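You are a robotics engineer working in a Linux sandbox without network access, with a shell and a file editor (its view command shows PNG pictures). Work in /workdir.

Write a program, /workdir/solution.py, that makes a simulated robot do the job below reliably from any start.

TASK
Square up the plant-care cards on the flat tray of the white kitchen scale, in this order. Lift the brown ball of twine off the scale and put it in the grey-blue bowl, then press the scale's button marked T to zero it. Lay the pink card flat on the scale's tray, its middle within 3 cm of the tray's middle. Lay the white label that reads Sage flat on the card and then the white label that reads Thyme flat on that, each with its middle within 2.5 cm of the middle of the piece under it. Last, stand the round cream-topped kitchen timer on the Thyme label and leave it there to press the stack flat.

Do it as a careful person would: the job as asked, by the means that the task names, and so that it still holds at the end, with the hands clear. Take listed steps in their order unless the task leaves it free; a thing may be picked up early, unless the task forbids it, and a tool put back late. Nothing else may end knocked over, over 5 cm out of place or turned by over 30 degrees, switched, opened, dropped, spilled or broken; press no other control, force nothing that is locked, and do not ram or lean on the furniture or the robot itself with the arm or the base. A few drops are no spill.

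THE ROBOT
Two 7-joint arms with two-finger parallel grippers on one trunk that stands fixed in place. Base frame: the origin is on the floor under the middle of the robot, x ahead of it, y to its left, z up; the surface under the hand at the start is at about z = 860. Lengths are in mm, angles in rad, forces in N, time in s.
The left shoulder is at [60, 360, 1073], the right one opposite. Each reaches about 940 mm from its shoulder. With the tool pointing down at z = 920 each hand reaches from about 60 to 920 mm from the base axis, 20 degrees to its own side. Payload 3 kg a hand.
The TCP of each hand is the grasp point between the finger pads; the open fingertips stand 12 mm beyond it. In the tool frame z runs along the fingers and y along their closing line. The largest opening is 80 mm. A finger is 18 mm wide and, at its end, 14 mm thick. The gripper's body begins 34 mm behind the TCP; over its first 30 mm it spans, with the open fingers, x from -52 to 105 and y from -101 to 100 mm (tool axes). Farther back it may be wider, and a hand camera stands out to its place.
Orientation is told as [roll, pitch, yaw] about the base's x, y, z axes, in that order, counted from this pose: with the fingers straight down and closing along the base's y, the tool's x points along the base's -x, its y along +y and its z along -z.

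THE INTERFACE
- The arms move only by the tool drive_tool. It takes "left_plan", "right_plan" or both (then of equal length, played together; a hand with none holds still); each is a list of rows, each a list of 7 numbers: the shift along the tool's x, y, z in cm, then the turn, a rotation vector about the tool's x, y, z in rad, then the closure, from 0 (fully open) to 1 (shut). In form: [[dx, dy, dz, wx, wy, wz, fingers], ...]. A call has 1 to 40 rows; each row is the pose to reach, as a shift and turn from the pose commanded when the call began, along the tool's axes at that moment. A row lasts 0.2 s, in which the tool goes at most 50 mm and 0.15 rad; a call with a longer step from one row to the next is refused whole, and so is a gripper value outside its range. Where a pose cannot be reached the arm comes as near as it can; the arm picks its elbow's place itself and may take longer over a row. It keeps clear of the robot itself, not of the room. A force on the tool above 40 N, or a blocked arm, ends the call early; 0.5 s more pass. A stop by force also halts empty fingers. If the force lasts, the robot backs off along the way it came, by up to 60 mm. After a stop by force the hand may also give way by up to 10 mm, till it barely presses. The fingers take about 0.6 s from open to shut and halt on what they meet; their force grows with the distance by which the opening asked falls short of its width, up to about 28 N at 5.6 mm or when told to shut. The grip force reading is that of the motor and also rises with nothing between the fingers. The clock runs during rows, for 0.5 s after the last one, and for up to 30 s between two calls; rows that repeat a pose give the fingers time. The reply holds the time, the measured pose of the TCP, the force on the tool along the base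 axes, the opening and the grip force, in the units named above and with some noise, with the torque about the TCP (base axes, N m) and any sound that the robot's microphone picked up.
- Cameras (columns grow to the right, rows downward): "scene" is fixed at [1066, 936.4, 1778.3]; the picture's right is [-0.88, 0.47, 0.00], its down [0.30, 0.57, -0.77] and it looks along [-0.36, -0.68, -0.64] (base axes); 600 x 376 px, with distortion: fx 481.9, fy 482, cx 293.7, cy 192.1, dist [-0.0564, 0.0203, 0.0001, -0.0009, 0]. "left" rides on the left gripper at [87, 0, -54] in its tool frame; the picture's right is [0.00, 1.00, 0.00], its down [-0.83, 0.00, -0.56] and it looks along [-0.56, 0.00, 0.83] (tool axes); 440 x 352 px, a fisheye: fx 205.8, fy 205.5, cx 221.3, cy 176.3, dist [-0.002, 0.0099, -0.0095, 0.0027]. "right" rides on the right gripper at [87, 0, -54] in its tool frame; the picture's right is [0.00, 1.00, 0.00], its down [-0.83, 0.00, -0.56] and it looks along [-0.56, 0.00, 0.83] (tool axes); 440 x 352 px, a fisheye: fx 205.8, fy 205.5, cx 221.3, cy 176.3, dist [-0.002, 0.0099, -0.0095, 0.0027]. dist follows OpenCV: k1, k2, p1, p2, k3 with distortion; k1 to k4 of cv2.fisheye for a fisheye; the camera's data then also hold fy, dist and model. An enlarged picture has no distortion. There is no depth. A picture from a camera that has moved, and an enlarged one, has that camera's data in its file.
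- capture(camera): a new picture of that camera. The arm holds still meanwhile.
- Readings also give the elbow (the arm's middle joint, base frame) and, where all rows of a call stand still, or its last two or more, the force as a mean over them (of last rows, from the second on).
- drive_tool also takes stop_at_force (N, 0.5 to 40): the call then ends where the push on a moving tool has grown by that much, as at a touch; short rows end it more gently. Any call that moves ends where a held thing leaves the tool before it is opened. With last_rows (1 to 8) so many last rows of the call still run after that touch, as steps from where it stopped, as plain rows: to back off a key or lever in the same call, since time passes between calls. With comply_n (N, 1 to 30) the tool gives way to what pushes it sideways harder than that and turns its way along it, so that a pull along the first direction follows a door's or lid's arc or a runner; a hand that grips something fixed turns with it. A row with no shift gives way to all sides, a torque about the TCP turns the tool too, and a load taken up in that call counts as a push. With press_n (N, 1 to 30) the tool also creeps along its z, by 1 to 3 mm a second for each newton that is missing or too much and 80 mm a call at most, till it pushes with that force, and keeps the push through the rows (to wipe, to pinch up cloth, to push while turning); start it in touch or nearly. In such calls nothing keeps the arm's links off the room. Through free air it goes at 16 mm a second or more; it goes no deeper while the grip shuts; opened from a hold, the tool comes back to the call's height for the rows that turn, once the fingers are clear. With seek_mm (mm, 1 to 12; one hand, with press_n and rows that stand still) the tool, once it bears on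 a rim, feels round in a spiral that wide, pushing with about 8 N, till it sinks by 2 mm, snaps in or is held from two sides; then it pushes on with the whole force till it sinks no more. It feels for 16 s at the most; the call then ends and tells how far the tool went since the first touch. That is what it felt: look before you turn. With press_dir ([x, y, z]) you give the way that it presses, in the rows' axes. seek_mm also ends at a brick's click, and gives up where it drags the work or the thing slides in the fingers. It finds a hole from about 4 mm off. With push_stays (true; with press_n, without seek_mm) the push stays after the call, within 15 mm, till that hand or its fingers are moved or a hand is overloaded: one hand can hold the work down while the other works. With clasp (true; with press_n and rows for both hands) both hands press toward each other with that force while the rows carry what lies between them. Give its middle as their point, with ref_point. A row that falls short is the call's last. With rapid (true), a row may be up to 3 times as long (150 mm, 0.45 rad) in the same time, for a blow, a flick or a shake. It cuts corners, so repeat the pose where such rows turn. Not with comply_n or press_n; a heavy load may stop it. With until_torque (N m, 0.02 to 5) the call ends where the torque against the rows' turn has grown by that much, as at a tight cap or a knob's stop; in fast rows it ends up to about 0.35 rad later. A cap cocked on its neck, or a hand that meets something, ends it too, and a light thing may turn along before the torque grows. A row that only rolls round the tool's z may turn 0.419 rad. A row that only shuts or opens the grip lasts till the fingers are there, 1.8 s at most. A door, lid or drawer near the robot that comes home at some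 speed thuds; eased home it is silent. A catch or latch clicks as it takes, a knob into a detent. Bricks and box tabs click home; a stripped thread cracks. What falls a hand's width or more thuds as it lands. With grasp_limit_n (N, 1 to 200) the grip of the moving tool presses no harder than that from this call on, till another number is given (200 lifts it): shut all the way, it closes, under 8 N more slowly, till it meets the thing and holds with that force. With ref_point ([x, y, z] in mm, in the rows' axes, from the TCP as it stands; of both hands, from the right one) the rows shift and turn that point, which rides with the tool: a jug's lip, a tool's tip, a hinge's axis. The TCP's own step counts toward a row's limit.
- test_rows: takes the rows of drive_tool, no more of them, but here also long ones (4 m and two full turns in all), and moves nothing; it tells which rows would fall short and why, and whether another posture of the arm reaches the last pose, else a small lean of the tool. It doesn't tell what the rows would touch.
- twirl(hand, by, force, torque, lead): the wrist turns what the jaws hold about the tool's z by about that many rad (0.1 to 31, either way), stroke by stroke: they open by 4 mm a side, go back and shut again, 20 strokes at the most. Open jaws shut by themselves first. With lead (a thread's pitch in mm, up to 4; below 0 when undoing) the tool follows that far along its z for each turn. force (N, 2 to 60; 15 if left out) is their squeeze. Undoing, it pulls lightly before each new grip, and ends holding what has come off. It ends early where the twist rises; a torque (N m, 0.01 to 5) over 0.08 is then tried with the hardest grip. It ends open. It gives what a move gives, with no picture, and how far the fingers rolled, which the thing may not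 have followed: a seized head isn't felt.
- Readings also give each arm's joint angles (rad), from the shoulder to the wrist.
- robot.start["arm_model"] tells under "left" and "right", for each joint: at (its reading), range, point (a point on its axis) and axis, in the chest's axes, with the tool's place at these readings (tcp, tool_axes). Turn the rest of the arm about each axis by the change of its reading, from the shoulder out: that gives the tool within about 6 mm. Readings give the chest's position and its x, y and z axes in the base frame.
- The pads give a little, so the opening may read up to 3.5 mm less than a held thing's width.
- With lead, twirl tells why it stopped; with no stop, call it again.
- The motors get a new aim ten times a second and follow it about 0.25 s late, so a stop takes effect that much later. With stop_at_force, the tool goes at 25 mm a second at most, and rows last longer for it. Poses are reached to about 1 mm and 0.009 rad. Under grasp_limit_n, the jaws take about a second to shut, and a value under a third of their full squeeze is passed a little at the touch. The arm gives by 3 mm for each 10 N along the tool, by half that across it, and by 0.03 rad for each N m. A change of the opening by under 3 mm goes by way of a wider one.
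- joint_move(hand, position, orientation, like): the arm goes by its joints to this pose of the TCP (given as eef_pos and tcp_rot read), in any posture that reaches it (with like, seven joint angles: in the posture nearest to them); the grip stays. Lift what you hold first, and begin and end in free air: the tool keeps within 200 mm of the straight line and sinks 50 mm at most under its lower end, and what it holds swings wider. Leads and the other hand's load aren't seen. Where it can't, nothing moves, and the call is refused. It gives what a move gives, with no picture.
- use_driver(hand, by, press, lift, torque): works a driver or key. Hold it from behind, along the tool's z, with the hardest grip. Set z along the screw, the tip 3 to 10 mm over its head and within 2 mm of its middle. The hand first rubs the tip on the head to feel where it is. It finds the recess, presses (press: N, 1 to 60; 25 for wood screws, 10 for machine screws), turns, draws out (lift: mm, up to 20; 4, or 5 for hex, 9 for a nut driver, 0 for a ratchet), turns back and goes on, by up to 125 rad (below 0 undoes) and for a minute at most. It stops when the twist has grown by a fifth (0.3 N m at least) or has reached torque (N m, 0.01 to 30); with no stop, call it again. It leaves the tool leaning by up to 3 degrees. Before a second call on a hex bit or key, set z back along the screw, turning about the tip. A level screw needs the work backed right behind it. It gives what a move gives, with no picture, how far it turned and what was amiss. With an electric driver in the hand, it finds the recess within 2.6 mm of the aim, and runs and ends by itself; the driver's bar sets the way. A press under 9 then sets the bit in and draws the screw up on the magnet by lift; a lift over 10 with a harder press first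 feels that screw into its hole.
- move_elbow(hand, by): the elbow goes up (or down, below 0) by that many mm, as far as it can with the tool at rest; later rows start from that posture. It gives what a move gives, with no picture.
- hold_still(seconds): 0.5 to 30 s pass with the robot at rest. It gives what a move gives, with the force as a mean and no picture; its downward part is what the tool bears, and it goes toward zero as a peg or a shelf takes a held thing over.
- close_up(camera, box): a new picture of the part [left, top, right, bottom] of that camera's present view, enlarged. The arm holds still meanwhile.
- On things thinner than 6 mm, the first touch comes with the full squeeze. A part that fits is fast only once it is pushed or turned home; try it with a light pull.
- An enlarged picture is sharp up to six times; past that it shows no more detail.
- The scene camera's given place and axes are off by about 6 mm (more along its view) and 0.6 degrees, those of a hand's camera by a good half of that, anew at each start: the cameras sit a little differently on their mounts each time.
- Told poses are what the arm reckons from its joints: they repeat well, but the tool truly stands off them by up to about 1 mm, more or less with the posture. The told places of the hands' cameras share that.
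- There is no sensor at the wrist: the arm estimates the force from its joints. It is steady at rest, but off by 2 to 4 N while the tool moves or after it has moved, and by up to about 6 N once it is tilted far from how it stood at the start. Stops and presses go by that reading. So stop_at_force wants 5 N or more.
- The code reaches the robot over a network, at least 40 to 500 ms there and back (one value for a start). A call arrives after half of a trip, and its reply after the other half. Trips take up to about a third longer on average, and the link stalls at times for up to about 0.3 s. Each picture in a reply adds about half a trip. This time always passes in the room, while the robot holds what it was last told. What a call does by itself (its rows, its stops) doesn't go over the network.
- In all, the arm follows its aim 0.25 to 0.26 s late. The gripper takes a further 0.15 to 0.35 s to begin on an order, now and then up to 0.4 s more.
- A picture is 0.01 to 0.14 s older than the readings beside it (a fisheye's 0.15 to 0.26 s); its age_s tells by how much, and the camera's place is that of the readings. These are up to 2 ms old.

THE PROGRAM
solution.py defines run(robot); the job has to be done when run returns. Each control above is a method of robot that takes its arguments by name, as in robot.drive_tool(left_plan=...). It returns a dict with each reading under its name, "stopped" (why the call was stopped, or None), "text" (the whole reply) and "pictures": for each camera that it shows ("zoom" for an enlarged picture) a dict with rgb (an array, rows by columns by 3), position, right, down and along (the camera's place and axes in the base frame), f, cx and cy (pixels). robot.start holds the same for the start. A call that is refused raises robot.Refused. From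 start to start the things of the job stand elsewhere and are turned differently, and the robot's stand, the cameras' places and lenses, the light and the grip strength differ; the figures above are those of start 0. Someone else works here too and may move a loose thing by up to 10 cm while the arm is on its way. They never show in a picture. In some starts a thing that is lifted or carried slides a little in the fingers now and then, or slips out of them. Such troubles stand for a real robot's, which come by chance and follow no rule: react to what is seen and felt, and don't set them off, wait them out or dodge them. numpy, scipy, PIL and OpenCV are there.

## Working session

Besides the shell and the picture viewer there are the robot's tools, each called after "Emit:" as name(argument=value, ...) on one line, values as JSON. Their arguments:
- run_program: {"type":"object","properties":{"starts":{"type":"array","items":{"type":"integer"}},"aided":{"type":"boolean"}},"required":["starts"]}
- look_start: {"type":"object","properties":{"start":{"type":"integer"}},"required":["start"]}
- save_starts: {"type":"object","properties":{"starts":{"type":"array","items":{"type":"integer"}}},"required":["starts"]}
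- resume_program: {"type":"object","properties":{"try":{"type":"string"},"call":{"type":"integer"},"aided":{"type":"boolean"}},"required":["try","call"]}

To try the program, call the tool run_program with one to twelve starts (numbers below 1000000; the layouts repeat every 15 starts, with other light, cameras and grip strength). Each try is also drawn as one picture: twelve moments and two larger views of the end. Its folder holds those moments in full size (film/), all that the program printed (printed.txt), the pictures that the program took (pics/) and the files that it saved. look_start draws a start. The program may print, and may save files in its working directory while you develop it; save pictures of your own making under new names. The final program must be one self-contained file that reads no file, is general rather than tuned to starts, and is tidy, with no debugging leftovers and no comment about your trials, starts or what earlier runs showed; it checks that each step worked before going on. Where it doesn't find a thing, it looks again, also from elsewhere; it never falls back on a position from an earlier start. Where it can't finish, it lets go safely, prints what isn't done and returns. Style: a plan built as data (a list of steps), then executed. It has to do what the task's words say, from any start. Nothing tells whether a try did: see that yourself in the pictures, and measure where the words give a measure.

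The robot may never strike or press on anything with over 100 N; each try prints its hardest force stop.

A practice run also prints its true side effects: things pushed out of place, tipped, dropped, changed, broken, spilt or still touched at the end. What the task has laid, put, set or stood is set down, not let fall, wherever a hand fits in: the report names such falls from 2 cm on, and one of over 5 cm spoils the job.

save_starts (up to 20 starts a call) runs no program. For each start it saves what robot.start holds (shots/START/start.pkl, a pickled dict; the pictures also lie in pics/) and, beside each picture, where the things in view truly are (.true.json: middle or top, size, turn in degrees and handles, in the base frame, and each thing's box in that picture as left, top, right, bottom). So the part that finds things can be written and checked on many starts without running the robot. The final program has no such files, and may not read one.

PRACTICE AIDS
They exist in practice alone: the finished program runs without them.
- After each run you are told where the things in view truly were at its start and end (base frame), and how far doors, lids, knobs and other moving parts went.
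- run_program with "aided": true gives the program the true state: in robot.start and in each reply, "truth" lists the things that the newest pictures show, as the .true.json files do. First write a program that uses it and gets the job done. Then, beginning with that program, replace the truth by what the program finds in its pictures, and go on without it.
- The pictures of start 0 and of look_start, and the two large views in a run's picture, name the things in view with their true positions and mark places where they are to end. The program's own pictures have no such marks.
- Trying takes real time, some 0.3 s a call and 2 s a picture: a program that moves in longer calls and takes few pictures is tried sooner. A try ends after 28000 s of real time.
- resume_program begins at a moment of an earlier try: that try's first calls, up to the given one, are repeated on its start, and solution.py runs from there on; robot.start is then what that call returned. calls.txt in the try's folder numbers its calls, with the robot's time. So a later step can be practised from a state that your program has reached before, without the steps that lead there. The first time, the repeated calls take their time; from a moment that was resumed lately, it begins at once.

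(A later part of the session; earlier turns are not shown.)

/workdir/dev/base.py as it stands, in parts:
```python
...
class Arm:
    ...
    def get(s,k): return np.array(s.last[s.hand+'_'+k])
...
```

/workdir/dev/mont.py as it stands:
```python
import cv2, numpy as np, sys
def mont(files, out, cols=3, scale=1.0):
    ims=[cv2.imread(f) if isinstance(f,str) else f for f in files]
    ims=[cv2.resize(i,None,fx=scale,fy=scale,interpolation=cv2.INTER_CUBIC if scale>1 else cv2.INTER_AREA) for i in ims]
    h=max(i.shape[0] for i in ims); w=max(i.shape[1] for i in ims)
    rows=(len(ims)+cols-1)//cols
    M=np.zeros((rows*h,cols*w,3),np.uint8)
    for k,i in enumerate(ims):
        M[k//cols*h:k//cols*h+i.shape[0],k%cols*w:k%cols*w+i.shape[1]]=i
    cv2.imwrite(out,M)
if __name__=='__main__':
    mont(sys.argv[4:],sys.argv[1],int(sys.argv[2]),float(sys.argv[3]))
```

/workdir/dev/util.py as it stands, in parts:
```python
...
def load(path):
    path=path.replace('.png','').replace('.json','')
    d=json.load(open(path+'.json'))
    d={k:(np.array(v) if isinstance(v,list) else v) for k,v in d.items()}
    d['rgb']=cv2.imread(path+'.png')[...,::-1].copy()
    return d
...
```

```bash
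cd /workdir && cat dev/base.py && cat dev/e4.py && cat dev/e6.py
```

```text
import numpy as np, cv2
from scipy.spatial.transform import Rotation as Rot
R0=np.diag([-1.,1,-1])
def ori(roll=0,pitch=0,yaw=0): return Rot.from_euler('xyz',[roll,pitch,yaw]).as_matrix()@R0
def rpy(R): return Rot.from_matrix(R@R0).as_euler('xyz')
def project(pic,P):
    P=np.asarray(P,float); d=P-pic['position']
    x,y,z=d@pic['right'],d@pic['down'],d@pic['along']
    m=pic.get('model'); k=pic.get('dist')
    if m=='fisheye':
        r=np.hypot(x,y)+1e-9; t=np.arctan2(r,z); t2=t*t
        s=t*(1+t2*(k[0]+t2*(k[1]+t2*(k[2]+t2*k[3]))))/r
        u,v=x*s,y*s
    else:
        u,v=x/z,y/z
        if m=='radial':
            r2=u*u+v*v; s=1+r2*(k[0]+r2*(k[1]+r2*k[4]))
            u,v=u*s+2*k[2]*u*v+k[3]*(r2+2*u*u), v*s+k[2]*(r2+2*v*v)+2*k[3]*u*v
    return np.stack([pic['cx']+pic['f']*u,pic['cy']+pic.get('fy',pic['f'])*v],-1)
class Arm:
    def __init__(s,robot,hand):
        s.robot=robot; s.hand=hand; s.last=robot.start; s.grip=1-robot.start[hand+'_finger_gap']/80; s.grip=float(np.clip(s.grip,0,1))
    def get(s,k): return np.array(s.last[s.hand+'_'+k])
    @property
    def p(s): return s.get('eef_pos')
    @property
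    def R(s): return ori(*s.get('tcp_rot'))
    def rows(s,p=None,R=None,gap=None,step=35,turn=.12,hold=0):
        p=s.p if p is None else np.array(p,float); R=s.R if R is None else R
        d=s.R.T@(p-s.p); w=Rot.from_matrix(s.R.T@R).as_rotvec()
        if gap is not None: s.grip=float(np.clip(1-gap/80,0,1))
        n=int(max(1,np.ceil(np.linalg.norm(d)/step),np.ceil(np.linalg.norm(w)/turn)))
        rows=[[*(d*k/n/10),*(w*k/n),s.grip] for k in range(1,n+1)]
        return [[float(a) for a in r] for r in rows+[rows[-1]]*hold]
    def go(s,p=None,R=None,gap=None,step=35,turn=.12,hold=0,**kw):
        s.last=s.robot.drive_tool(**{s.hand+'_plan':s.rows(p,R,gap,step,turn,hold)},**kw)
        s.say('go',kw); return s.last
    def say(s,*a):
        print(s.hand,*a,'t',s.last['t'],s.p,s.get('tcp_rot'),'F',s.get('wrist_force'),'gap',s.get('finger_gap'),s.get('finger_force'),s.last['stopped'])
    def zoom(s,P,half,cam=None):
        cam=cam or s.hand
        pic=s.robot.capture(camera=cam)['pictures'][cam]
        u,v=project(pic,P)
        r=s.robot.close_up(camera=cam,box=[int(u-half),int(v-half),int(u+half),int(v+half)])
        return r
def truth(r,name):
    for t in r['truth'] if isinstance(r['truth'],list) else r['truth']['things']:
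        if t['name']==name: return np.array(t.get('centre',t.get('top')))
class Kin:
    def __init__(s,start,hand):
        m=start['arm_model'][hand]
        s.at=np.array(m['at']); s.lo,s.hi=np.array(m['range']).T
        C=np.array(start['chest axes']).T; o=np.array(start['chest position'])
        s.pt=np.array(m['point'])@C.T+o; s.ax=np.array(m['axis'])@C.T; s.ax/=np.linalg.norm(s.ax,axis=1)[:,None]
        s.tcp=C@np.array(m['tcp'])+o; s.R=Rot.from_matrix(C@np.array(m['tool_axes']).T).as_matrix()
    def fk(s,q):
        R=np.eye(3); t=np.zeros(3); P=[];A=[]
        Rs=Rot.from_rotvec(s.ax*(q-s.at)[:,None]).as_matrix()
        for i in range(7):
            P.append(R@s.pt[i]+t); A.append(R@s.ax[i])
            t=t+R@(s.pt[i]-Rs[i]@s.pt[i]); R=R@Rs[i]
        return R@s.tcp+t,R@s.R,np.array(P),np.array(A)
    def ik(s,p,R,q,n=80):
        q=np.array(q,float)
        for _ in range(n):
            pp,RR,P,A=s.fk(q)
            e=np.r_[(p-pp)/300,Rot.from_matrix(R@RR.T).as_rotvec()]
            if np.abs(e).max()<3e-4: return q,True
            J=np.r_[np.cross(A,pp-P).T/300,A.T]
            dq=J.T@np.linalg.solve(J@J.T+1e-3*np.eye(6),e)
            q=np.clip(q+dq*min(1,.3/np.abs(dq).max()),s.lo,s.hi)
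        return q,False
def horiz(yaw,side,tilt=0):
    z=np.array([np.cos(yaw)*np.cos(tilt),np.sin(yaw)*np.cos(tilt),-np.sin(tilt)]); x=side*np.array([-np.sin(yaw),np.cos(yaw),0]); return np.c_[x,np.cross(z,x),z]
def tr(robot,name,A=None):
    r=robot.capture(camera=A.hand if A else 'scene')
    ts=[t for t in r['truth'] if t['name']==name]
    if not ts: print('  no',name); return None
    t=ts[0]; print('   T',name,t.get('centre'),t.get('yaw'),t.get('tilt'))
    return np.array(t.get('centre',t.get('top')))
def show(robot,A):
    u,v=project(robot.start['pictures']['scene'],A.p)
    robot.close_up(camera='scene',box=[int(u-50),int(v-35),int(u+50),int(v+35)])
def touch(A,depth=10,f=5):
    A.go(A.p-[0,0,depth],step=1,stop_at_force=f); print('touch',A.p,A.get('wrist_force'),(A.last['stopped'] or '')[:20]); return A.p[2]
def run(robot):
    L,A=Arm(robot,'left'),Arm(robot,'right')
    A.say=L.say=lambda *a:None
    S=robot.start
    b=truth(S,'ball of twine'); bowl=truth(S,'soaking bowl'); pan=truth(S,'kitchen scale pan'); btn=truth(S,'kitchen scale tare button')
    A.go([550,-350,1100])
    L.go([b[0],b[1],1000],ori(),hold=2); L.go([b[0],b[1],1000],ori(),hold=2); print(L.p,L.get('joint angles'))
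    L.go([b[0],b[1],920],ori(),step=8,hold=2); tr(robot,'ball of twine')
    L.go(gap=0,hold=3); print('ball',L.get('finger_gap'),L.get('finger_force')); tr(robot,'ball of twine'); show(robot,L); robot.capture(camera='left')
    L.go([b[0],b[1],975],ori(),step=15); L.go([bowl[0]-15,bowl[1],975],ori(),step=25); L.go([bowl[0]-15,bowl[1],915],ori(),step=15,hold=1)
    touch(L,20); tr(robot,'ball of twine'); L.go(gap=80,hold=2); L.go(L.p+[0,0,90],step=15); tr(robot,'ball of twine')
    L.go([550,300,1050])
    A.go([btn[0],btn[1],950],ori(),gap=0); A.go([btn[0],btn[1],898],ori(),hold=2); touch(A,12,8); print(A.last['text'][-300:])
    A.go(A.p+[0,0,60],step=15); A.zoom(btn+[0,45,0],45)
    A.go([pan[0]-60,pan[1],897],ori(),gap=30,hold=2); zt=touch(A,12); A.go(A.p+[0,0,60],step=15)
    edge=570
    for k in range(4):
        c=tr(robot,'index card'); need=c[0]-(edge+23)
        if need<4: break
        s=need if k==0 else need/.75
        x=c[0]+(10 if k==0 else 40)
        A.go([x,c[1],930],ori(),gap=30); A.go([x,c[1],877],ori(),hold=2); A.go([x,c[1],871],ori(),step=1,hold=1)
        A.go(A.p-[s,0,0],step=6,hold=1); A.go(A.p+[0,0,60],step=10)
    c=tr(robot,'index card')
    A.go([520,c[1],1000],ori(),gap=30)
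    R=horiz(-.3,-1)
    A.last=robot.joint_move(hand='right',position=[490,c[1]+20,950],orientation=list(rpy(R)),like=[1.0,.55,-.45,2.55,-2.3,1.33,1.6])
    A.go([495,c[1]+15,860.5],R,hold=2); A.go([550,c[1],860.5],R,step=10,hold=2); show(robot,A)
    A.go(gap=0,hold=3); print('pinch',A.get('finger_gap'),A.get('finger_force'),A.p); tr(robot,'index card');show(robot,A); robot.capture(camera='right')
    A.go([550,c[1],888],R,step=8,hold=1); tr(robot,'index card')
    A.go([558,pan[1]+6,888],R,step=15,hold=1); tr(robot,'index card');show(robot,A); robot.capture(camera='right')
    A.go([558,pan[1]+6,879.5],R,step=3,hold=2); print(A.get('mean force')); tr(robot,'index card')
    A.go(gap=8,hold=3); tr(robot,'index card');show(robot,A)
    A.go(A.p-R[:,2]*50,R,step=8); A.go(A.p+[0,0,100],R); c=tr(robot,'index card')
    A.last=robot.joint_move(hand='right',position=[520,c[1],980],orientation=[0,0,0],like=S['right_joint angles'])
    x=c[0]-63.5-9-8
    A.go([x,c[1],zt+10],ori(),gap=30,hold=2); A.go([x,c[1],zt+.5],ori(),step=3,hold=2)
    while x<pan[0]-72.5-.1:
        x=min(x+25,pan[0]-72.5); A.go([x,c[1],zt+.5],ori(),step=4,hold=1,stop_at_force=6); print('push',A.p,A.get('wrist_force'),A.last['stopped'])
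    A.go(A.p+[-5,0,50],step=10); c=tr(robot,'index card'); A.go([550,-350,1050])
    for i,n in enumerate(['sage plant label','thyme plant label']):
        l=truth(S,n); g=l+[-21,33.5,0]
        L.go([g[0],g[1],960],ori(),gap=54); L.go([g[0],g[1],877],ori(),hold=2); z=touch(L); L.go(L.p+[0,0,3]); L.go([g[0],g[1],z+.3],ori(),step=2,hold=1)
        L.go(gap=0,hold=3,grasp_limit_n=[8,200][i]); print('label',L.get('finger_gap'),L.get('finger_force')); tr(robot,n); show(robot,L); robot.capture(camera='left')
        L.go(L.p+[0,0,70],step=10); tr(robot,n)
        R=ori(0,0,np.pi/2); t=c+[-33.5,-21,0]
        L.go([t[0],t[1],930],R,step=20,hold=1); print(L.p,L.get('tcp_rot'),L.get('joint angles'));  tr(robot,n)
        L.go([t[0],t[1],zt+6+2*i],R,step=10,hold=1); touch(L); tr(robot,n); L.go(gap=48,hold=2); L.go(L.p+[0,0,80],step=10); tr(robot,n); show(robot,L)
    L.go([550,300,1050],ori())
    t=truth(S,'kitchen timer')
    A.go([t[0],t[1],980],ori(),gap=80); A.go([t[0],t[1],890],ori(),step=10,hold=2); show(robot,A); robot.capture(camera='right')
    A.go(gap=0,hold=3); print('timer',A.get('finger_gap'),A.get('finger_force')); tr(robot,'kitchen timer')
    A.go(A.p+[0,0,45],step=10); A.go([c[0]-12,c[1],935],step=20,hold=1); A.go([c[0]-12,c[1],917],step=5,hold=1); touch(A); A.go(gap=80,hold=2); A.go(A.p+[0,0,80],step=10); A.go([550,-350,1050]); show(robot,A)
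def both(robot,L,A,pl,Rl,pr,Rr):
    a=L.rows(pl,Rl); b=A.rows(pr,Rr); n=max(len(a),len(b))+1
    a+=a[-1:]*(n-len(a)); b+=b[-1:]*(n-len(b))
    L.last=A.last=robot.drive_tool(left_plan=a,right_plan=b)
def zoom(robot,A,P,rad):
    pic=robot.capture(camera=A.hand)['pictures'][A.hand]
    a=np.linspace(0,6.3,16); uv=project(pic,P+rad*np.c_[np.cos(a),np.sin(a),0*a])
    lo=np.maximum(uv.min(0),0); hi=np.minimum(uv.max(0),[440,352])
    robot.close_up(camera=A.hand,box=[int(lo[0]),int(lo[1]),int(hi[0]),int(hi[1])])
def run(robot):
    import json
    L,A=Arm(robot,'left'),Arm(robot,'right')
    A.say=L.say=lambda *a:None
    S=robot.start
    for x,y,z,roll,pitch,yaw in [(580,260,1150,0,0,0),(670,260,1060,0,0,-1.0),(670,260,1060,0,0,1.0),(600,220,1010,0,.35,0),(640,200,1080,-.35,0,0)]:
        both(robot,L,A,[x,y,z],ori(roll,pitch,yaw),[x,-y,z],ori(-roll,pitch,-yaw))
        robot.capture(camera='left'); robot.capture(camera='right')
    both(robot,L,A,[560,300,1080],ori(),[520,-420,1100],ori())
    for H,n,z,rad in [(L,'thyme plant label',970,75),(L,'sage plant label',970,75),(L,'soaking bowl',1040,110),(L,'ball of twine',1010,60),(A,'kitchen scale',1060,150),(A,'index card',990,100),(A,'kitchen timer',990,55)]:
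        c=truth(S,n)
        if c is None: print('not seen',n); continue
        if n=='kitchen scale': both(robot,L,A,[520,420,1100],ori(),[560,-250,1080],ori())
        H.go([c[0]-(20 if n in('soaking bowl','ball of twine','kitchen timer') else 0),c[1],z],ori(),hold=2); zoom(robot,H,c,rad)
    json.dump(S['truth'],open('truth.json','w'))
    json.dump(robot.capture(camera='scene')['truth'],open('truth_end.json','w'))
```

View /workdir/start0/pics/000_scene.png

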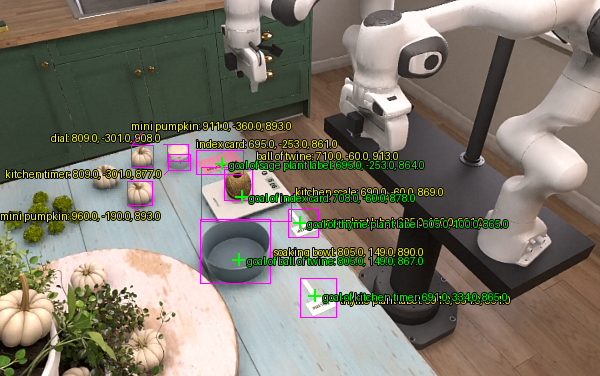

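```bash
cd /workdir && cat dev/util.py dev/lib.py dev/v7.py dev/e5.py && python3 - <<'E'
import json,glob,pickle
for s in range(15):
    T={}
    for f in glob.glob(f'shots/{s}/pics/*.true.json'):
        d=json.load(open(f))
        for t in (d if isinstance(d,list) else d['things']):
            T.setdefault(t['name'],set()).add(tuple(round(v) for v in t.get('centre',t.get('top'))[:2]))
    print(s,{k.replace(' plant label','').replace('kitchen ',''):sorted(v) for k,v in T.items() if k in('kitchen scale','soaking bowl','index card','kitchen timer','sage plant label','thyme plant label','mini pumpkin')})
S=pickle.load(open('shots/0/start.pkl','rb'))
print(S.keys()); print(S['arm_model']['left']['range'])
print(S['text'])
E
```

```text
import json,glob,pickle,sys,os
sys.path.insert(0,'/workdir/dev')
from base import *
from mont import mont
def load(path):
    path=path.replace('.png','').replace('.json','')
    d=json.load(open(path+'.json'))
    d={k:(np.array(v) if isinstance(v,list) else v) for k,v in d.items()}
    d['rgb']=cv2.imread(path+'.png')[...,::-1].copy()
    return d
def top(pic,c,half,z,res=0.5):
    a=np.arange(-half,half,res)
    X,Y=np.meshgrid(c[0]-a,c[1]-a,indexing='ij')
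    uv=project(pic,np.stack([X,Y,np.full_like(X,z)],-1)).astype(np.float32)
    return cv2.remap(pic['rgb'],uv[...,0],uv[...,1],cv2.INTER_CUBIC)
def grid(im,c,half,res,step=10):
    im=im.copy()
    for k in np.arange(-(half//step)*step,half,step):
        i=int((half+k)/res); col=(255,0,0) if k==0 else (0,0,0)
        o=im.copy(); cv2.line(o,(i,0),(i,9999),col,1); cv2.line(o,(0,i),(9999,i),col,1); im=cv2.addWeighted(im,.7,o,.3,0)
    return im
from util import *
from dataclasses import dataclass
import time
for f in ('a_view','b_find'): exec(open(f'/workdir/src/{f}.py').read())
np.set_printoptions(precision=1,suppress=True,linewidth=220)
from lib import *
np.set_printoptions(precision=2)
M=pickle.load(open('/workdir/dev/mounts.pkl','rb'))
N={'scale':['kitchen scale'],'card':['index card'],'label':['sage plant label','thyme plant label'],'ball':['ball of twine'],'bowl':['soaking bowl'],'timer':['kitchen timer']}
R={k:([],[],[]) for k in N}
for d in sorted(glob.glob('/workdir/runs/009_*')):
    T={t['name']:t for t in json.load(open(d+'/truth.json'))}
    for h,s,names in (('left',1,['label','bowl','ball']),('right',-1,['scale','card','ball','timer'])):
        for vi,f in enumerate(sorted(glob.glob(d+f'/pics/*_{h}.png'))[1:6]):
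            if vi not in (0,4): continue
            v=View(load(f),M[d,h])
            for k in names:
                t=time.process_time(); P=spot(v,k,878 if k=='ball' else 860,(720,s*220),330,.3); t=time.process_time()-t
                hit=0
                for p in P:
                    e=min(np.linalg.norm(p.xy-T[n]['centre'][:2]) for n in N[k])
                    R[k][0 if e<8 else 1].append([p.score,e,t]); hit+=e<8
                if hit<len(N[k]): R[k][2].append((d[-2:],h[0],vi))
for k,(a,b,m) in R.items():
    a=np.array(a); print(k,len(a),'true min',a.min(0),'max',a.max(0),'miss',m)
    for r in sorted(b,reverse=True)[:2]: print('      false',np.array(r))

for d in sorted(glob.glob('/workdir/runs/009_*')):
    T={t['name']:t for t in json.load(open(d+'/truth.json'))}; sc=T['kitchen scale']['centre']; out=[]
    zs=sorted(glob.glob(d+'/pics/*_zoom.png'))
    for z,(h,n,k,b) in zip(zs,[('left','thyme plant label','label',860),('left','sage plant label','label',860),('left','soaking bowl','bowl',860),('left','ball of twine','ball',878),('right','kitchen scale','scale',860),('right','index card','card',860),('right','kitchen timer','timer',860)]):
        v=View(load(z),M[d,h]); c=np.array(T[n]['centre'][:2]); P=spot(v,k,b,c+[5,5],30,.3)
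        out.append(f"{k} {[round(float(p.score),2) for p in P]} {read_label(v,P[0]) if k=='label' else ''}")
        if k=='scale':
            B=spot(v,'button',878,np.array(sc[:2])+BUTTON,15,.3); out.append(f"btn {B[0].xy-sc[:2]} {B[0].score:.2f}")
    E=[front_edge(View(load(f),M[d,'right']),(560,-250),120,110) for f in sorted(glob.glob(d+'/pics/*_right.png'))[1:6]]
    print(d[-2:],' '.join(out),'edge',[e and (round(float(e.xy[0]-sc[0]+110),1),round(float(e.yaw),3),round(float(e.score),2)) for e in E])
def tr(robot,name):
    r=robot.capture(camera='scene')
    t=[t for t in r['truth'] if t['name']==name][0]
    return np.array(t['centre']),t['yaw'],t['tilt']
def run(robot):
    L,A=Arm(robot,'left'),Arm(robot,'right')
    A.say=lambda *a:None
    for mode,val,step,pitch in [('pos',1,4,.25),('pos',2,4,.25),('pos',1,8,.25),('press',4,4,.25),('pos',1,4,.15),('pos',2,4,.15),('pos',2,4,.35),('press',4,4,.15)]:
      for sgn in (-1,1):
        c,yaw,_=tr(robot,'index card')
        x=c[0]-sgn*(63.5+9+10)
        if sgn<0: x=c[0]+40
        R=ori(0,pitch if sgn>0 else 0,0); zt=860+12.3*np.cos(pitch)+9*abs(np.sin(pitch)) if sgn>0 else 873.3
        A.go([A.p[0],A.p[1],max(A.p[2],900)],R,gap=30)
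        A.go([x,c[1],895],R,hold=2)
        A.go([x,c[1],878],R,hold=2)
        f0=A.get('mean force')
        D=55 if sgn>0 else (c[0]-660)/.68
        if sgn<0: val_=3
        else: val_=val
        A.go([x,c[1],zt-val_],R,step=1,hold=2); f1=A.get('mean force'); z=A.p[2]
        n=max(1,int(D/step)); d=R.T@[sgn*D/10,0,0]; rows=[[*map(float,d*k/n),0,0,0,A.grip] for k in range(1,n+1)]
        A.last=robot.drive_tool(right_plan=rows+rows[-1:]*2,**(dict(press_n=val,press_dir=list(R.T@[0,0,-1])) if mode=='press' and sgn>0 else {}))
        f2=A.get('wrist_force'); p=A.p; st=A.last['stopped']; rot=A.get('tcp_rot')
        A.go(A.p+[-sgn*3,0,20],R,step=8)
        c2,yaw2,_=tr(robot,'index card')
        if sgn>0: print(mode,val,step,pitch,'card moved',c2-c,yaw2-yaw,'tool-card',(p-c2).round(1),'z',round(zt,1),z,p[2],'f',f0,f1,f2,st and st[:70])
0 {'soaking bowl': [(805, 149)], 'index card': [(695, -253)], 'sage': [(605, 100)], 'thyme': [(691, 334)], 'timer': [(809, -301)], 'scale': [(690, -60)], 'mini pumpkin': [(911, -360), (960, -190)]}
1 {'soaking bowl': [(799, 206)], 'index card': [(699, -213)], 'sage': [(624, 252)], 'thyme': [(679, 410)], 'timer': [(808, -243)], 'scale': [(690, -10)], 'mini pumpkin': [(911, -310)]}
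2 {'soaking bowl': [(787, 211)], 'index card': [(615, -264)], 'sage': [(602, 251)], 'thyme': [(657, 429)], 'timer': [(718, -145)], 'scale': [(690, -10)]}
3 {'soaking bowl': [(799, 162)], 'index card': [(633, -314)], 'sage': [(624, 109)], 'thyme': [(676, 427)], 'timer': [(787, -213)], 'scale': [(690, -60)]}
4 {'soaking bowl': [(802, 122)], 'index card': [(669, -347)], 'sage': [(656, 98)], 'thyme': [(631, 424)], 'timer': [(758, -244)], 'scale': [(690, -110)]}
5 {'soaking bowl': [(696, 177)], 'index card': [(583, -267)], 'sage': [(560, 121)], 'thyme': [(642, 455)], 'timer': [(709, -266)], 'scale': [(640, -60)], 'mini pumpkin': [(861, -360), (910, -190)]}
6 {'soaking bowl': [(777, 158)], 'index card': [(617, -260)], 'sage': [(565, 198)], 'thyme': [(711, 375)], 'timer': [(742, -310)], 'scale': [(640, -60)], 'mini pumpkin': [(861, -360), (910, -190)]}
7 {'soaking bowl': [(764, 165)], 'index card': [(673, -292)], 'sage': [(616, 239)], 'thyme': [(699, 457)], 'timer': [(802, -217)], 'scale': [(690, -60)]}
8 {'soaking bowl': [(776, 278)], 'index card': [(739, -311)], 'sage': [(690, 120)], 'thyme': [(757, 454)], 'timer': [(773, -210)], 'scale': [(740, -60)], 'mini pumpkin': [(961, -360), (1010, -190)]}
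9 {'soaking bowl': [(727, 144)], 'index card': [(584, -248)], 'sage': [(545, 61)], 'thyme': [(596, 347)], 'timer': [(741, -372)], 'scale': [(640, -110)]}
10 {'soaking bowl': [(779, 245)], 'index card': [(653, -319)], 'sage': [(622, 97)], 'thyme': [(619, 372)], 'timer': [(806, -238)], 'scale': [(690, -60)]}
11 {'soaking bowl': [(818, 180)], 'index card': [(700, -196)], 'sage': [(625, 102)], 'thyme': [(624, 270)], 'timer': [(831, -219)], 'scale': [(690, -60)], 'mini pumpkin': [(911, -360), (960, -190)]}
12 {'soaking bowl': [(840, 180)], 'index card': [(721, -177)], 'sage': [(699, 289)], 'thyme': [(768, 379)], 'timer': [(872, -172)], 'scale': [(740, -10)]}
13 {'soaking bowl': [(798, 192)], 'index card': [(635, -374)], 'sage': [(598, 151)], 'thyme': [(622, 428)], 'timer': [(767, -331)], 'scale': [(690, -110)]}
14 {'soaking bowl': [(745, 188)], 'index card': [(627, -342)], 'sage': [(590, 70)], 'thyme': [(564, 206)], 'timer': [(755, -372)], 'scale': [(640, -110)], 'mini pumpkin': [(861, -410), (910, -240)]}
dict_keys(['stopped', 'text', 't', 'left_eef_pos', 'left_tcp_rot', 'left_wrist_force', 'left_ft_torque', 'left_finger_gap', 'left_finger_force', 'left_joint angles', 'left_elbow', 'right_eef_pos', 'right_tcp_rot', 'right_wrist_force', 'right_ft_torque', 'right_finger_gap', 'right_finger_force', 'right_joint angles', 'right_elbow', 'chest position', 'chest axes', 'pictures', 'arm_model'])
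[[-2.86234, 2.86234], [-1.72788, 1.72788], [-2.86234, 2.86234], [0.10472, 3.03687], [-2.86234, 2.86234], [-0.57596, 3.12414], [-3.64774, 2.07694]]
t: 0.0
left_eef_pos: [499.2, 223.7, 1160.5]
left_tcp_rot: [0.0, 0.0, 0.0]
left_wrist_force: [0.0, 0.0, 0.0]
left_ft_torque: [0.0, 0.0, 0.0]
left_finger_gap: 79.9
left_finger_force: 0.1
left_joint angles: [0.124, -0.319, 0.155, 2.178, 0.051, 1.281, 0.257]
left_elbow: [37.1, 350.0, 1399.1]
right_eef_pos: [606.9, -203.6, 1146.3]
right_tcp_rot: [0.0, 0.0, 0.0]
right_wrist_force: [0.0, 0.0, 0.0]
right_ft_torque: [0.0, 0.0, 0.0]
right_finger_gap: 79.9
right_finger_force: 0.1
right_joint angles: [0.195, 0.023, 0.084, 1.845, -0.002, 1.272, 0.281]
right_elbow: [145.8, -335.9, 1387.0]
chest position: [0.0, -0.1, 1072.8]
chest axes: [[1.0, -0.0002, 0.0], [0.0002, 1.0, 0.0], [0.0, 0.0, 1.0]]
```

```bash
cd /workdir && ls runs runs/005_start0 runs/008_start0 2>/dev/null; cat shots/0/pics/000_scene.true.json | head -c 3000
```

```text
runs:
002_start0
003_start0
004_start0
005_start0
006_start0
007_start0
008_start0
009_start15
009_start16
009_start17
009_start18
009_start19
009_start20
009_start21
009_start22

runs/005_start0:
calls.txt
film
film.png
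pics
printed.txt
solution.py

runs/008_start0:
calls.txt
film
film.png
pics
printed.txt
solution.py
{"time_s": 0.0, "things": [{"name": "ball of twine", "centre": [710.0, -60.0, 913.0], "size": [74.0, 74.0, 71.0], "yaw": -90.0, "tilt": 0, "foot_top_z": [878.0, 949.0], "box": [224, 169, 252, 200]}, {"name": "soaking bowl", "centre": [805.0, 149.0, 890.0], "size": [170.0, 166.0, 61.0], "yaw": -165.0, "tilt": 0, "foot_top_z": [860.0, 921.0], "box": [200, 219, 270, 283]}, {"name": "kitchen scale tare button", "centre": [604.0, -115.0, 879.0], "handles": [[604.0, -115.0, 881.0]], "moves": "slides", "axis": [0.0, 0.0, -1.0], "now": -0.0, "shut_open": [0.0, 2.0]}, {"name": "index card", "centre": [695.0, -253.0, 861.0], "size": [127.0, 76.0, 1.0], "yaw": 0.0, "tilt": 0, "foot_top_z": [860.0, 861.0], "box": [196, 150, 243, 174]}, {"name": "kitchen scale pan", "top": [708.0, -60.0, 878.0], "size": [146.0, 140.0], "yaw": -90.0}, {"name": "sage plant label", "centre": [605.0, 100.0, 861.0], "size": [62.0, 105.0, 2.0], "yaw": 0.0, "tilt": 0, "foot_top_z": [860.0, 862.0], "box": [288, 209, 318, 237]}, {"name": "thyme plant label", "centre": [691.0, 334.0, 861.0], "size": [62.0, 105.0, 2.0], "yaw": 0.0, "tilt": 0, "foot_top_z": [860.0, 862.0], "box": [300, 278, 336, 317]}, {"name": "kitchen timer", "centre": [809.0, -301.0, 877.0], "size": [62.0, 62.0, 34.0], "yaw": 170.0, "tilt": 0, "foot_top_z": [860.0, 894.0], "box": [168, 154, 190, 170]}, {"name": "kitchen scale", "centre": [690.0, -60.0, 869.0], "size": [170.0, 220.0, 18.0], "yaw": -90.0, "tilt": 0, "foot_top_z": [860.0, 878.0], "box": [201, 167, 291, 221]}, {"name": "dial", "centre": [809.0, -301.0, 908.0], "moves": "turns", "axis": [0.0, 0.0, -1.0], "pivot": [809.0, -301.0, 899.0], "now": 0.0, "shut_open": [0.0, 355.0], "box":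 [167, 144, 188, 161]}, {"name": "mini pumpkin", "centre": [911.0, -360.0, 893.0], "size": [68.0, 64.0, 65.0], "yaw": -166.0, "tilt": 0, "foot_top_z": [860.0, 925.0], "box": [131, 145, 153, 167]}, {"name": "mini pumpkin", "centre": [960.0, -190.0, 893.0], "size": [69.0, 74.0, 66.0], "yaw": -27.0, "tilt": 0, "foot_top_z": [860.0, 926.0], "box": [127, 181, 152, 205]}]}
```

View /workdir/runs/005_start0/film.png

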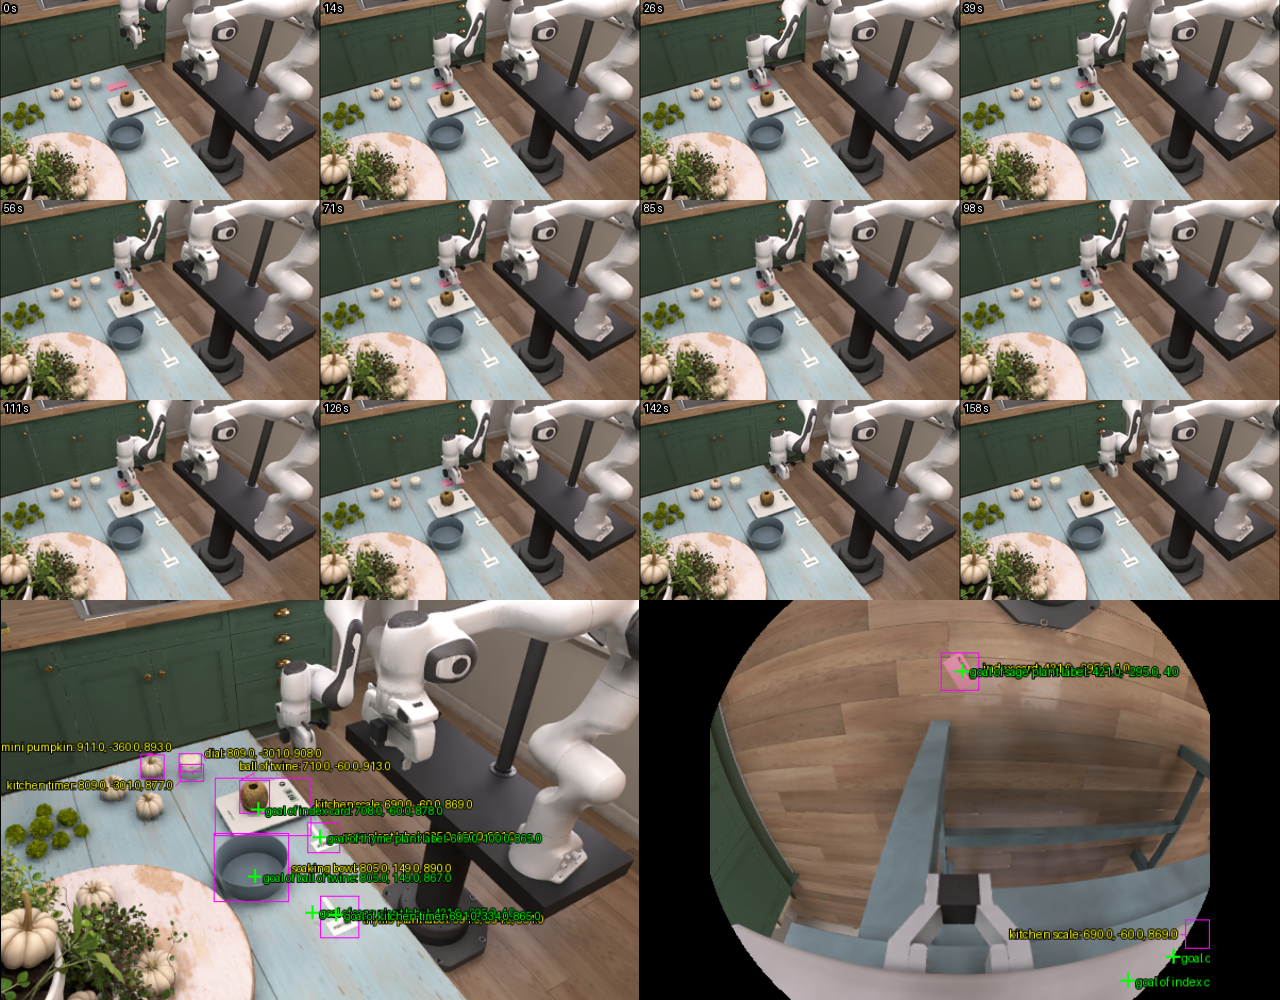

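```bash
cd /workdir && cat runs/005_start0/printed.txt | cut -c1-220 | head -80; cat runs/008_start0/printed.txt | cut -c1-260; ls runs/009_start23 runs/009_start15/pics
```

```text
press 6 6 30 card moved [-30.   0.   0.] 0.0 tool [-46.8  -0.2  12.3] [ 0.    -0.003  0.   ] z 873.3 f [-0.49 -0.16  0.71] [-2.7 -1.5  7.1] [ 1.9 -1.6  5.2] None
press 6 6 30 card moved [7. 0. 0.] -1.0 tool [20.3  0.5 12.4] [ 0.    -0.002  0.   ] z 873.3 f [-0.85  0.16  1.18] [-1.4 -0.3  6. ] [-0.7  0.6  1.5] stopped in row 11 (right hand): the force on the tool passed its limit 
press 10 6 30 card moved [-34.  -1.   0.] 0.0 tool [-45.8  -0.6  12.3] [ 0.    -0.005  0.   ] z 873.1 f [-0.22 -0.57  0.42] [-3.3 -1.6 10.4] [ 4.1  0.7 10.9] None
press 10 6 30 card moved [8. 1. 0.] 0.0 tool [11.5  0.6 12.3] [0.    0.002 0.   ] z 873.2 f [-0.67 -0.68  0.34] [-1.3 -1.6  9.2] [-0.2  1.   2. ] stopped in row 10 (right hand): the force on the tool passed its limit at 
press 4 3 30 card moved [-28.   0.   0.] 0.0 tool [-48.    0.   12.5] [0. 0. 0.] z 873.3 f [-0.53 -0.03  0.34] [-0.5  0.2  3.6] [ 1.2 -0.9  5.1] None
press 4 3 30 card moved [19.  0.  0.] 1.0 tool [48.8  0.  12.4] [0.    0.    0.002] z 873.2 f [ 0.25 -0.2   0.2 ] [-0.9 -1.   4.3] [-1.2  0.3  3.8] None
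pos 1 3 30 card moved [-27.   1.   0.] 0.0 tool [-47.9   0.2  12.3] [ 0.    -0.002  0.   ] z 873.4 f [0.35 1.04 1.5 ] [-0.67  0.62  2.65] [ 1.3 -1.2  3.9] None
pos 1 3 30 card moved [19.  0.  0.] 0.0 tool [47.6  0.  12.3] [0.    0.    0.002] z 873.3 f [-1.18  0.66  0.47] [-2.02  1.13  2.31] [-1.3  0.7  4.6] None
pos 3 3 30 card moved [-35.   1.   0.] 0.0 tool [-47.1   0.8  12.3] [ 0.    -0.004  0.   ] z 873.2 f [0.45 0.17 0.71] [-0.17 -1.16  6.88] [ 2.6 -0.1  5.7] None
pos 3 3 30 card moved [2. 0. 0.] 0.0 tool [ 3.  -0.2 12.4] [ 0.     0.    -0.002] z 873.3 f [ 0.58 -0.87  0.19] [-2.67 -0.28  8.13] [-1.3 -0.9  1.2] stopped in row 3 (right hand): the force on the tool passed its limit a
press 6 3 0 card moved [-175.  -44. -860.] 30.0 tool [-47.4  -0.3   3.3] [ 0.     0.    -0.002] z 873.4 f [ 0.25 -0.38  0.01] [-3.  -2.2  6.4] [-1.4  1.3 -1. ] None
press 6 3 0 card moved [0. 0. 0.] 0.0 tool [ 4.810e+01 -7.000e-01  8.248e+02] [ 0.002 -0.002 -0.002] z 861.6 f [-0.02 -0.4   0.89] [ 0.  -0.6  0.6] [ 0.5 -0.5  1.3] None
pos 1 4 0.25 card moved [42.  0.  0.] 1.0 tool-card [-69.6   0.1  13.1] z 874.1 874.0 874.1 f [ 0.58 -0.47  1.03] [-1.25 -0.04  4.53] [-3.1  0.2  4.9] None
pos 2 4 0.25 card moved [41.  0.  0.] 0.0 tool-card [-69.2   0.9  13.1] z 874.1 874.1 874.1 f [-0.03 -0.82  1.06] [-2.1  -0.9   5.42] [-6.3  0.1  8.3] None
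pos 1 8 0.25 card moved [43.  0.  0.] 0.0 tool-card [-69.8   0.5  13. ] z 874.1 874.2 874.0 f [-0.06 -0.86  0.67] [-0.02  0.52  3.93] [ 0.1 -0.2  3.9] None
press 4 4 0.25 card moved [41.  0.  0.] 0.0 tool-card [-69.1   0.2  13.1] z 874.1 873.9 874.1 f [ 0.11 -0.35 -0.24] [-3.73 -0.89 11.15] [-3.3 -0.7  5.2] None
pos 1 4 0.15 card moved [0. 0. 0.] 0.0 tool-card [-80.9   0.4  12.5] z 873.5 873.6 873.5 f [ 0.22 -0.08  0.48] [-2.16 -0.49  2.3 ] [-1.4 -0.1  1.5] stopped in row 2 (right hand): the force on the tool passed its limit 
pos 2 4 0.15 card moved [1. 0. 0.] 0.0 tool-card [-72.1  -0.6  12.7] z 873.5 873.3 873.7 f [-0.32 -0.8   0.14] [-2.43 -0.35  5.  ] [-0.5  0.   0.5] stopped in row 4 (right hand): the force on the tool passed its limit 
pos 2 4 0.35 card moved [41.  2.  0.] 2.0 tool-card [-68.   -2.1  13.8] z 874.6 874.5 874.8 f [ 0.9  -0.44 -0.02] [-0.54 -0.28  5.19] [-1.  -1.9  5.6] None
press 4 4 0.15 card moved [43.  1.  0.] 1.0 tool-card [-70.7  -0.7  12.5] z 873.5 873.5 873.5 f [ 0.12 -0.52 -0.02] [-3.68  1.48  9.93] [-2.1  0.2  5.2] None
runs/009_start15/pics:
000_left.json
000_left.png
000_right.json
000_right.png
000_scene.json
000_scene.png
002_left.json
002_left.png
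003_right.json
003_right.png
005_left.json
005_left.png
006_right.json
006_right.png
009_left.json
009_left.png
010_right.json
010_right.png
012_left.json
012_left.png
013_right.json
013_right.png
015_left.json
015_left.png
016_right.json
016_right.png
020_left.json
020_left.png
021_zoom.json
021_zoom.png
023_left.json
023_left.png
024_zoom.json
024_zoom.png
027_left.json
027_left.png
028_zoom.json
028_zoom.png
030_left.json
030_left.png
031_zoom.json
031_zoom.png
035_right.json
035_right.png
036_zoom.json
036_zoom.png
038_right.json
038_right.png
039_zoom.json
039_zoom.png
042_right.json
042_right.png
043_zoom.json
043_zoom.png
044_scene.json
044_scene.pngls: cannot access 'runs/009_start23': No such file or directory
```

```bash
cd /workdir && ls runs/004_start0/pics | grep png | tr '\n' ' '; cat runs/004_start0/printed.txt | cut -c1-200 | head -70; python3 - <<'E'
import pickle
for s in range(15):
    S=pickle.load(open(f'/workdir/shots/{s}/start.pkl','rb'))
    print(s,S['chest position'],S['left_eef_pos'],S['right_eef_pos'],S['left_tcp_rot'],S['arm_model']['left']['point'][1],S['left_finger_gap'])
E
```

```text
000_left.png 000_right.png 000_scene.png 001_scene.png 009_scene.png 010_scene.png pos 2 6 30 card moved [-43.  -1.   0.] -4.0 tool [-60.3   0.6  12.2] z 873.4 f [-0.45  0.17  1.05] [-2.26  0.09  4.37] [1.06 0.31 5.93] None
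Traceback (most recent call last):
  File "solution.py", line 94, in run
    f2=A.get('mean force'); p=A.p
  File "solution.py", line 23, in get
    def get(s,k): return np.array(s.last[s.hand+'_'+k])
                                  ~~~~~~^^^^^^^^^^^^^^
KeyError: 'right_mean force'
0 [0.0, -0.1, 1072.8] [499.2, 223.7, 1160.5] [606.9, -203.6, 1146.3] [0.0, 0.0, 0.0] [60.0, 360.0, 0.0] 79.9
1 [-0.0, -0.1, 1073.0] [495.7, 318.3, 1163.3] [570.7, -153.7, 1133.1] [0.002, -0.002, 0.0] [60.0, 360.0, 0.0] 79.9
2 [0.1, -0.1, 1073.0] [583.1, 353.8, 1234.1] [532.8, -169.0, 1163.0] [0.0, 0.0, 0.0] [60.0, 360.0, 0.0] 80.0
3 [0.1, -0.0, 1072.8] [539.4, 330.7, 1148.1] [499.1, -123.4, 1153.0] [0.002, -0.002, -0.001] [60.0, 360.0, 0.0] 80.1
4 [-0.0, 0.0, 1072.9] [542.0, 300.8, 1208.8] [486.3, -197.4, 1188.9] [0.0, 0.0, 0.0] [60.0, 360.0, 0.0] 79.9
5 [0.1, -0.0, 1073.2] [492.0, 255.3, 1231.5] [571.1, -180.3, 1155.6] [0.0, 0.0, 0.0] [60.0, 360.0, 0.0] 79.9
6 [-0.2, 0.1, 1073.1] [431.2, 282.6, 1211.4] [655.4, -170.8, 1196.0] [-0.002, 0.004, 0.002] [60.0, 360.0, 0.0] 80.0
7 [-0.0, 0.1, 1073.0] [560.4, 312.8, 1162.2] [470.5, -117.8, 1196.4] [0.0, 0.0, 0.0] [60.0, 360.0, 0.0] 80.0
8 [0.1, -0.1, 1073.0] [558.8, 244.0, 1204.1] [675.9, -163.6, 1156.8] [0.0, 0.0, 0.0] [60.0, 360.0, 0.0] 80.0
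9 [-0.0, -0.1, 1073.0] [501.5, 258.0, 1160.0] [536.6, -205.0, 1154.2] [0.0, 0.0, 0.0] [60.0, 360.0, 0.0] 80.0
10 [-0.1, -0.0, 1073.0] [525.7, 290.7, 1209.8] [469.5, -122.4, 1217.9] [0.0, 0.0, 0.0] [60.0, 360.0, 0.0] 80.0
11 [-0.1, -0.0, 1073.0] [616.7, 269.1, 1174.1] [657.6, -237.4, 1197.1] [0.0, 0.0, 0.0] [60.0, 360.0, 0.0] 80.0
12 [0.1, -0.1, 1073.1] [586.2, 378.1, 1171.5] [595.9, -212.1, 1211.5] [0.0, 0.0, 0.0] [60.0, 360.0, 0.0] 80.0
13 [0.0, 0.1, 1072.9] [479.5, 199.5, 1213.3] [573.8, -196.8, 1162.0] [0.0, 0.0, 0.0] [60.0, 360.0, 0.0] 80.0
14 [0.1, 0.1, 1073.0] [606.4, 270.0, 1143.3] [569.2, -247.8, 1155.1] [0.0, 0.001, 0.0] [60.0, 360.0, 0.0] 80.0
```

```bash
cd /workdir && for r in 002 003; do ls runs/${r}_start0/pics | grep -v scene | grep png | tr '\n' ' '; echo; done; cat runs/003_start0/printed.txt | cut -c1-200 | head -80; cat dev/mont.py
```

```text
000_left.png 000_right.png 002_right.png 003_zoom.png 004_right.png 005_zoom.png 006_right.png 007_zoom.png 009_right.png 010_zoom.png 012_left.png 013_zoom.png 015_left.png 016_zoom.png 017_left.png 
000_left.png 000_right.png 005_zoom.png 006_right.png 010_zoom.png 011_right.png 015_zoom.png 016_right.png 018_zoom.png 019_right.png 022_zoom.png 023_right.png 025_zoom.png 026_right.png 029_zoom.png 030_right.png 
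right go {} t 2.8 [ 705.1 -253.   899.7] [-0.002  0.002  0.002] F [ 0.1  0.  -0.3] gap 29.9 0.1 None
right go {} t 4.3 [ 705.3 -252.9  877.9] [-0.002  0.002  0.002] F [-0.7  0.5  1.2] gap 29.9 0.1 None
right go {'stop_at_force': 5} t 6.5 [ 705.2 -253.   873.3] [-0.002  0.002  0.002] F [-0.7 -0.9  0.9] gap 29.9 0.1 stopped in row 6 (right hand): the force on the tool changed by as much as was asked; 
t: 6.5
left_eef_pos: [499.2, 223.7, 1160.5]
left_tcp_rot: [0.0, 0.0, 0.0]
left_wrist_force: [0.1, 0.5, 0.9]
left_ft_torque: [-0.07, 0.01, 0.02]
left_finger_gap: 79.9
left_finger_force: 0.1
left_joint angles: [0.124, -0.319, 0.155, 2.178, 0.051, 1.281, 0.257]
left_elbow: [37.1, 350.0, 1399.1]
right_eef_pos: [705.2, -253.0, 873.3]
right_tcp_rot: [-0.002, 0.002, 0.002]
right_wrist_force: [-0.7, -0.9, 0.9]
right_ft_torque: [0.15, 0.02, 0.08]
right_finger_gap: 29.9
right_finger_force: 0.1
right_joint angles: [0.133, 0.564, 0.035, 1.801, -0.026, 0.78, 0.18]
right_elbow: [295.9, -325.2, 1296.2]
right joints allow a turn about the tool's z of: [2.443, -4.363]
chest position: [0.0, -0.1, 1072.8]
chest axes: [[1.0, 0.0, 0.0], [0.0, 1.0, 0.0], [0.0, 0.0, 1.0]]
stopped in row 6 (right hand): the force on the tool changed by as much as was asked; the commanded pose now lies on the row's line, as far along as the tool got
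   TRUTH [{'name': 'index card', 'centre': [695.0, -253.0, 861.0], 'size': [127.0, 76.0, 1.0], 'yaw': 0.0, 'tilt': 0, 'foot_top_z': [860.0, 861.0]}]
right go {'press_n': 6} t 12.7 [ 600.6 -253.   873.2] [ 0.    -0.002  0.   ] F [ 1.8 -0.7  8.3] gap 29.9 0.0 None
t: 12.7
left_eef_pos: [499.1, 223.6, 1160.6]
left_tcp_rot: [0.0, 0.0, 0.0]
left_wrist_force: [-0.3, 0.0, 0.3]
left_mean force: [-0.33, 0.02, 0.35]
left_ft_torque: [-0.07, 0.0, 0.06]
left_finger_gap: 79.9
left_finger_force: 0.1
left_joint angles: [0.124, -0.319, 0.155, 2.178, 0.051, 1.281, 0.257]
left_elbow: [37.1, 350.0, 1399.1]
right_eef_pos: [600.6, -253.0, 873.2]
right_tcp_rot: [0.0, -0.002, 0.0]
right_wrist_force: [1.8, -0.7, 8.3]
right_mean force: [2.32, 0.05, 7.51]
right_ft_torque: [0.16, 0.24, 0.15]
right_finger_gap: 29.9
right_finger_force: 0.0
right_joint angles: [0.152, 0.314, 0.044, 2.22, -0.024, 0.606, 0.213]
right_elbow: [232.8, -330.0, 1348.1]
right joints allow a turn about the tool's z of: [2.443, -4.538]
chest position: [-0.1, -0.1, 1072.8]
chest axes: [[1.0, 0.0, 0.0001], [0.0, 1.0, 0.0], [-0.0001, 0.0, 1.0]]
right go {} t 14.2 [ 600.2 -252.8  931. ] [ 0.    -0.002 -0.009] F [-1.4 -0.2  0. ] gap 39.8 0.1 None
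   TRUTH [{'name': 'index card', 'centre': [629.0, -253.0, 861.0], 'size': [127.0, 76.0, 1.0], 'yaw': 0.0, 'tilt': 0, 'foot_top_z': [860.0, 861.0]}]
right go {} t 17.3 [ 520.  -253.8  999.9] [ 0.005 -0.002  0.002] F [ 0.   0.3 -0.2] gap 39.8 0.1 None
right jm t 21.5 [ 469.5 -232.8  949.7] [-1.571e+00 -1.000e-03  1.370e+00] F [2.9 0.2 1.5] gap 39.8 0.0 None
t: 21.5
left_eef_pos: [499.2, 223.7, 1160.6]
left_tcp_rot: [0.0, 0.0, 0.0]
left_wrist_force: [-0.2, -0.2, 0.7]
left_ft_torque: [-0.07, -0.16, 0.05]
left_finger_gap: 79.9
left_finger_force: 0.1
left_joint angles: [0.124, -0.319, 0.155, 2.178, 0.051, 1.281, 0.257]
left_elbow: [37.1, 350.0, 1399.1]
right_eef_pos: [469.5, -232.8, 949.7]
right_tcp_rot: [-1.571, -0.001, 1.37]
right_wrist_force: [2.9, 0.2, 1.5]
right_ft_torque: [0.28, -0.38, 0.16]
right_finger_gap: 39.8
right_finger_force: 0.0
right_joint angles: [0.417, -0.002, 0.227, 2.901, -2.283, 1.408, 1.389]
right_elbow: [125.8, -311.0, 1388.9]
chest position: [-0.1, -0.1, 1072.8]
chest axes: [[1.0, 0.0, 0.0001], [0.0, 1.0, 0.0], [-0.0001, 0.0, 1.0]]
   TRUTH [{'name': 'index card', 'centre': [629.0, -253.0, 861.0], 'size': [127.0, 76.0, 1.0], 'yaw': 0.0, 'tilt': 0, 'foot_top_z': [860.0, 861.0]}]
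right go {} t 24.7 [ 480.2 -237.9  861.3] [-1.571  0.     1.37 ] F [1.2 1.3 0.6] gap 39.8 0.0 None
   TRUTH [{'name': 'index card', 'centre': [629.0, -253.0, 861.0], 'size': [127.0, 76.0, 1.0], 'yaw': 0.0, 'tilt': 0, 'foot_top_z': [860.0, 861.0]}]
right go {} t 29.2 [ 551.  -253.5  860.9] [-1.569  0.     1.37 ] F [ 3.5  1.3 -0.3] gap 39.8 0.0 None
   TRUTH [{'name': 'index card', 'centre': [629.0, -253.0, 861.0], 'size': [127.0, 76.0, 1.0], 'yaw': 0.0, 'tilt': 0, 'foot_top_z': [860.0, 861.0]}]
right go {} t 32.6 [ 551.  -253.4  860.9] [-1.571  0.     1.37 ] F [3.3 1.5 0.4] gap 0.0 22.3 None
   TRUTH [{'name': 'index card', 'centre': [629.0, -253.0, 861.0], 'size': [127.0, 76.0, 1.0], 'yaw': 0.0, 'tilt': 0, 'foot_top_z': [860.0, 861.0]}]
right go {} t 36.1 [ 551.2 -252.9  900. ] [-1.571  0.     1.37 ] F [2.6 1.  0.5] gap 0.0 21.9 None
   TRUTH [{'name': 'index card', 'centre': [629.0, -253.0, 861.0], 'size': [127.0, 76.0, 1.0], 'yaw': 0.0, 'tilt': 0, 'foot_top_z': [860.0, 861.0]}]
import cv2, numpy as np, sys
def mont(files, out, cols=3, scale=1.0):
    ims=[cv2.imread(f) if isinstance(f,str) else f for f in files]
    ims=[cv2.resize(i,None,fx=scale,fy=scale,interpolation=cv2.INTER_CUBIC if scale>1 else cv2.INTER_AREA) for i in ims]
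    h=max(i.shape[0] for i in ims); w=max(i.shape[1] for i in ims)
    rows=(len(ims)+cols-1)//cols
    M=np.zeros((rows*h,cols*w,3),np.uint8)
    for k,i in enumerate(ims):
        M[k//cols*h:k//cols*h+i.shape[0],k%cols*w:k%cols*w+i.shape[1]]=i
    cv2.imwrite(out,M)
if __name__=='__main__':
    mont(sys.argv[4:],sys.argv[1],int(sys.argv[2]),float(sys.argv[3]))
```

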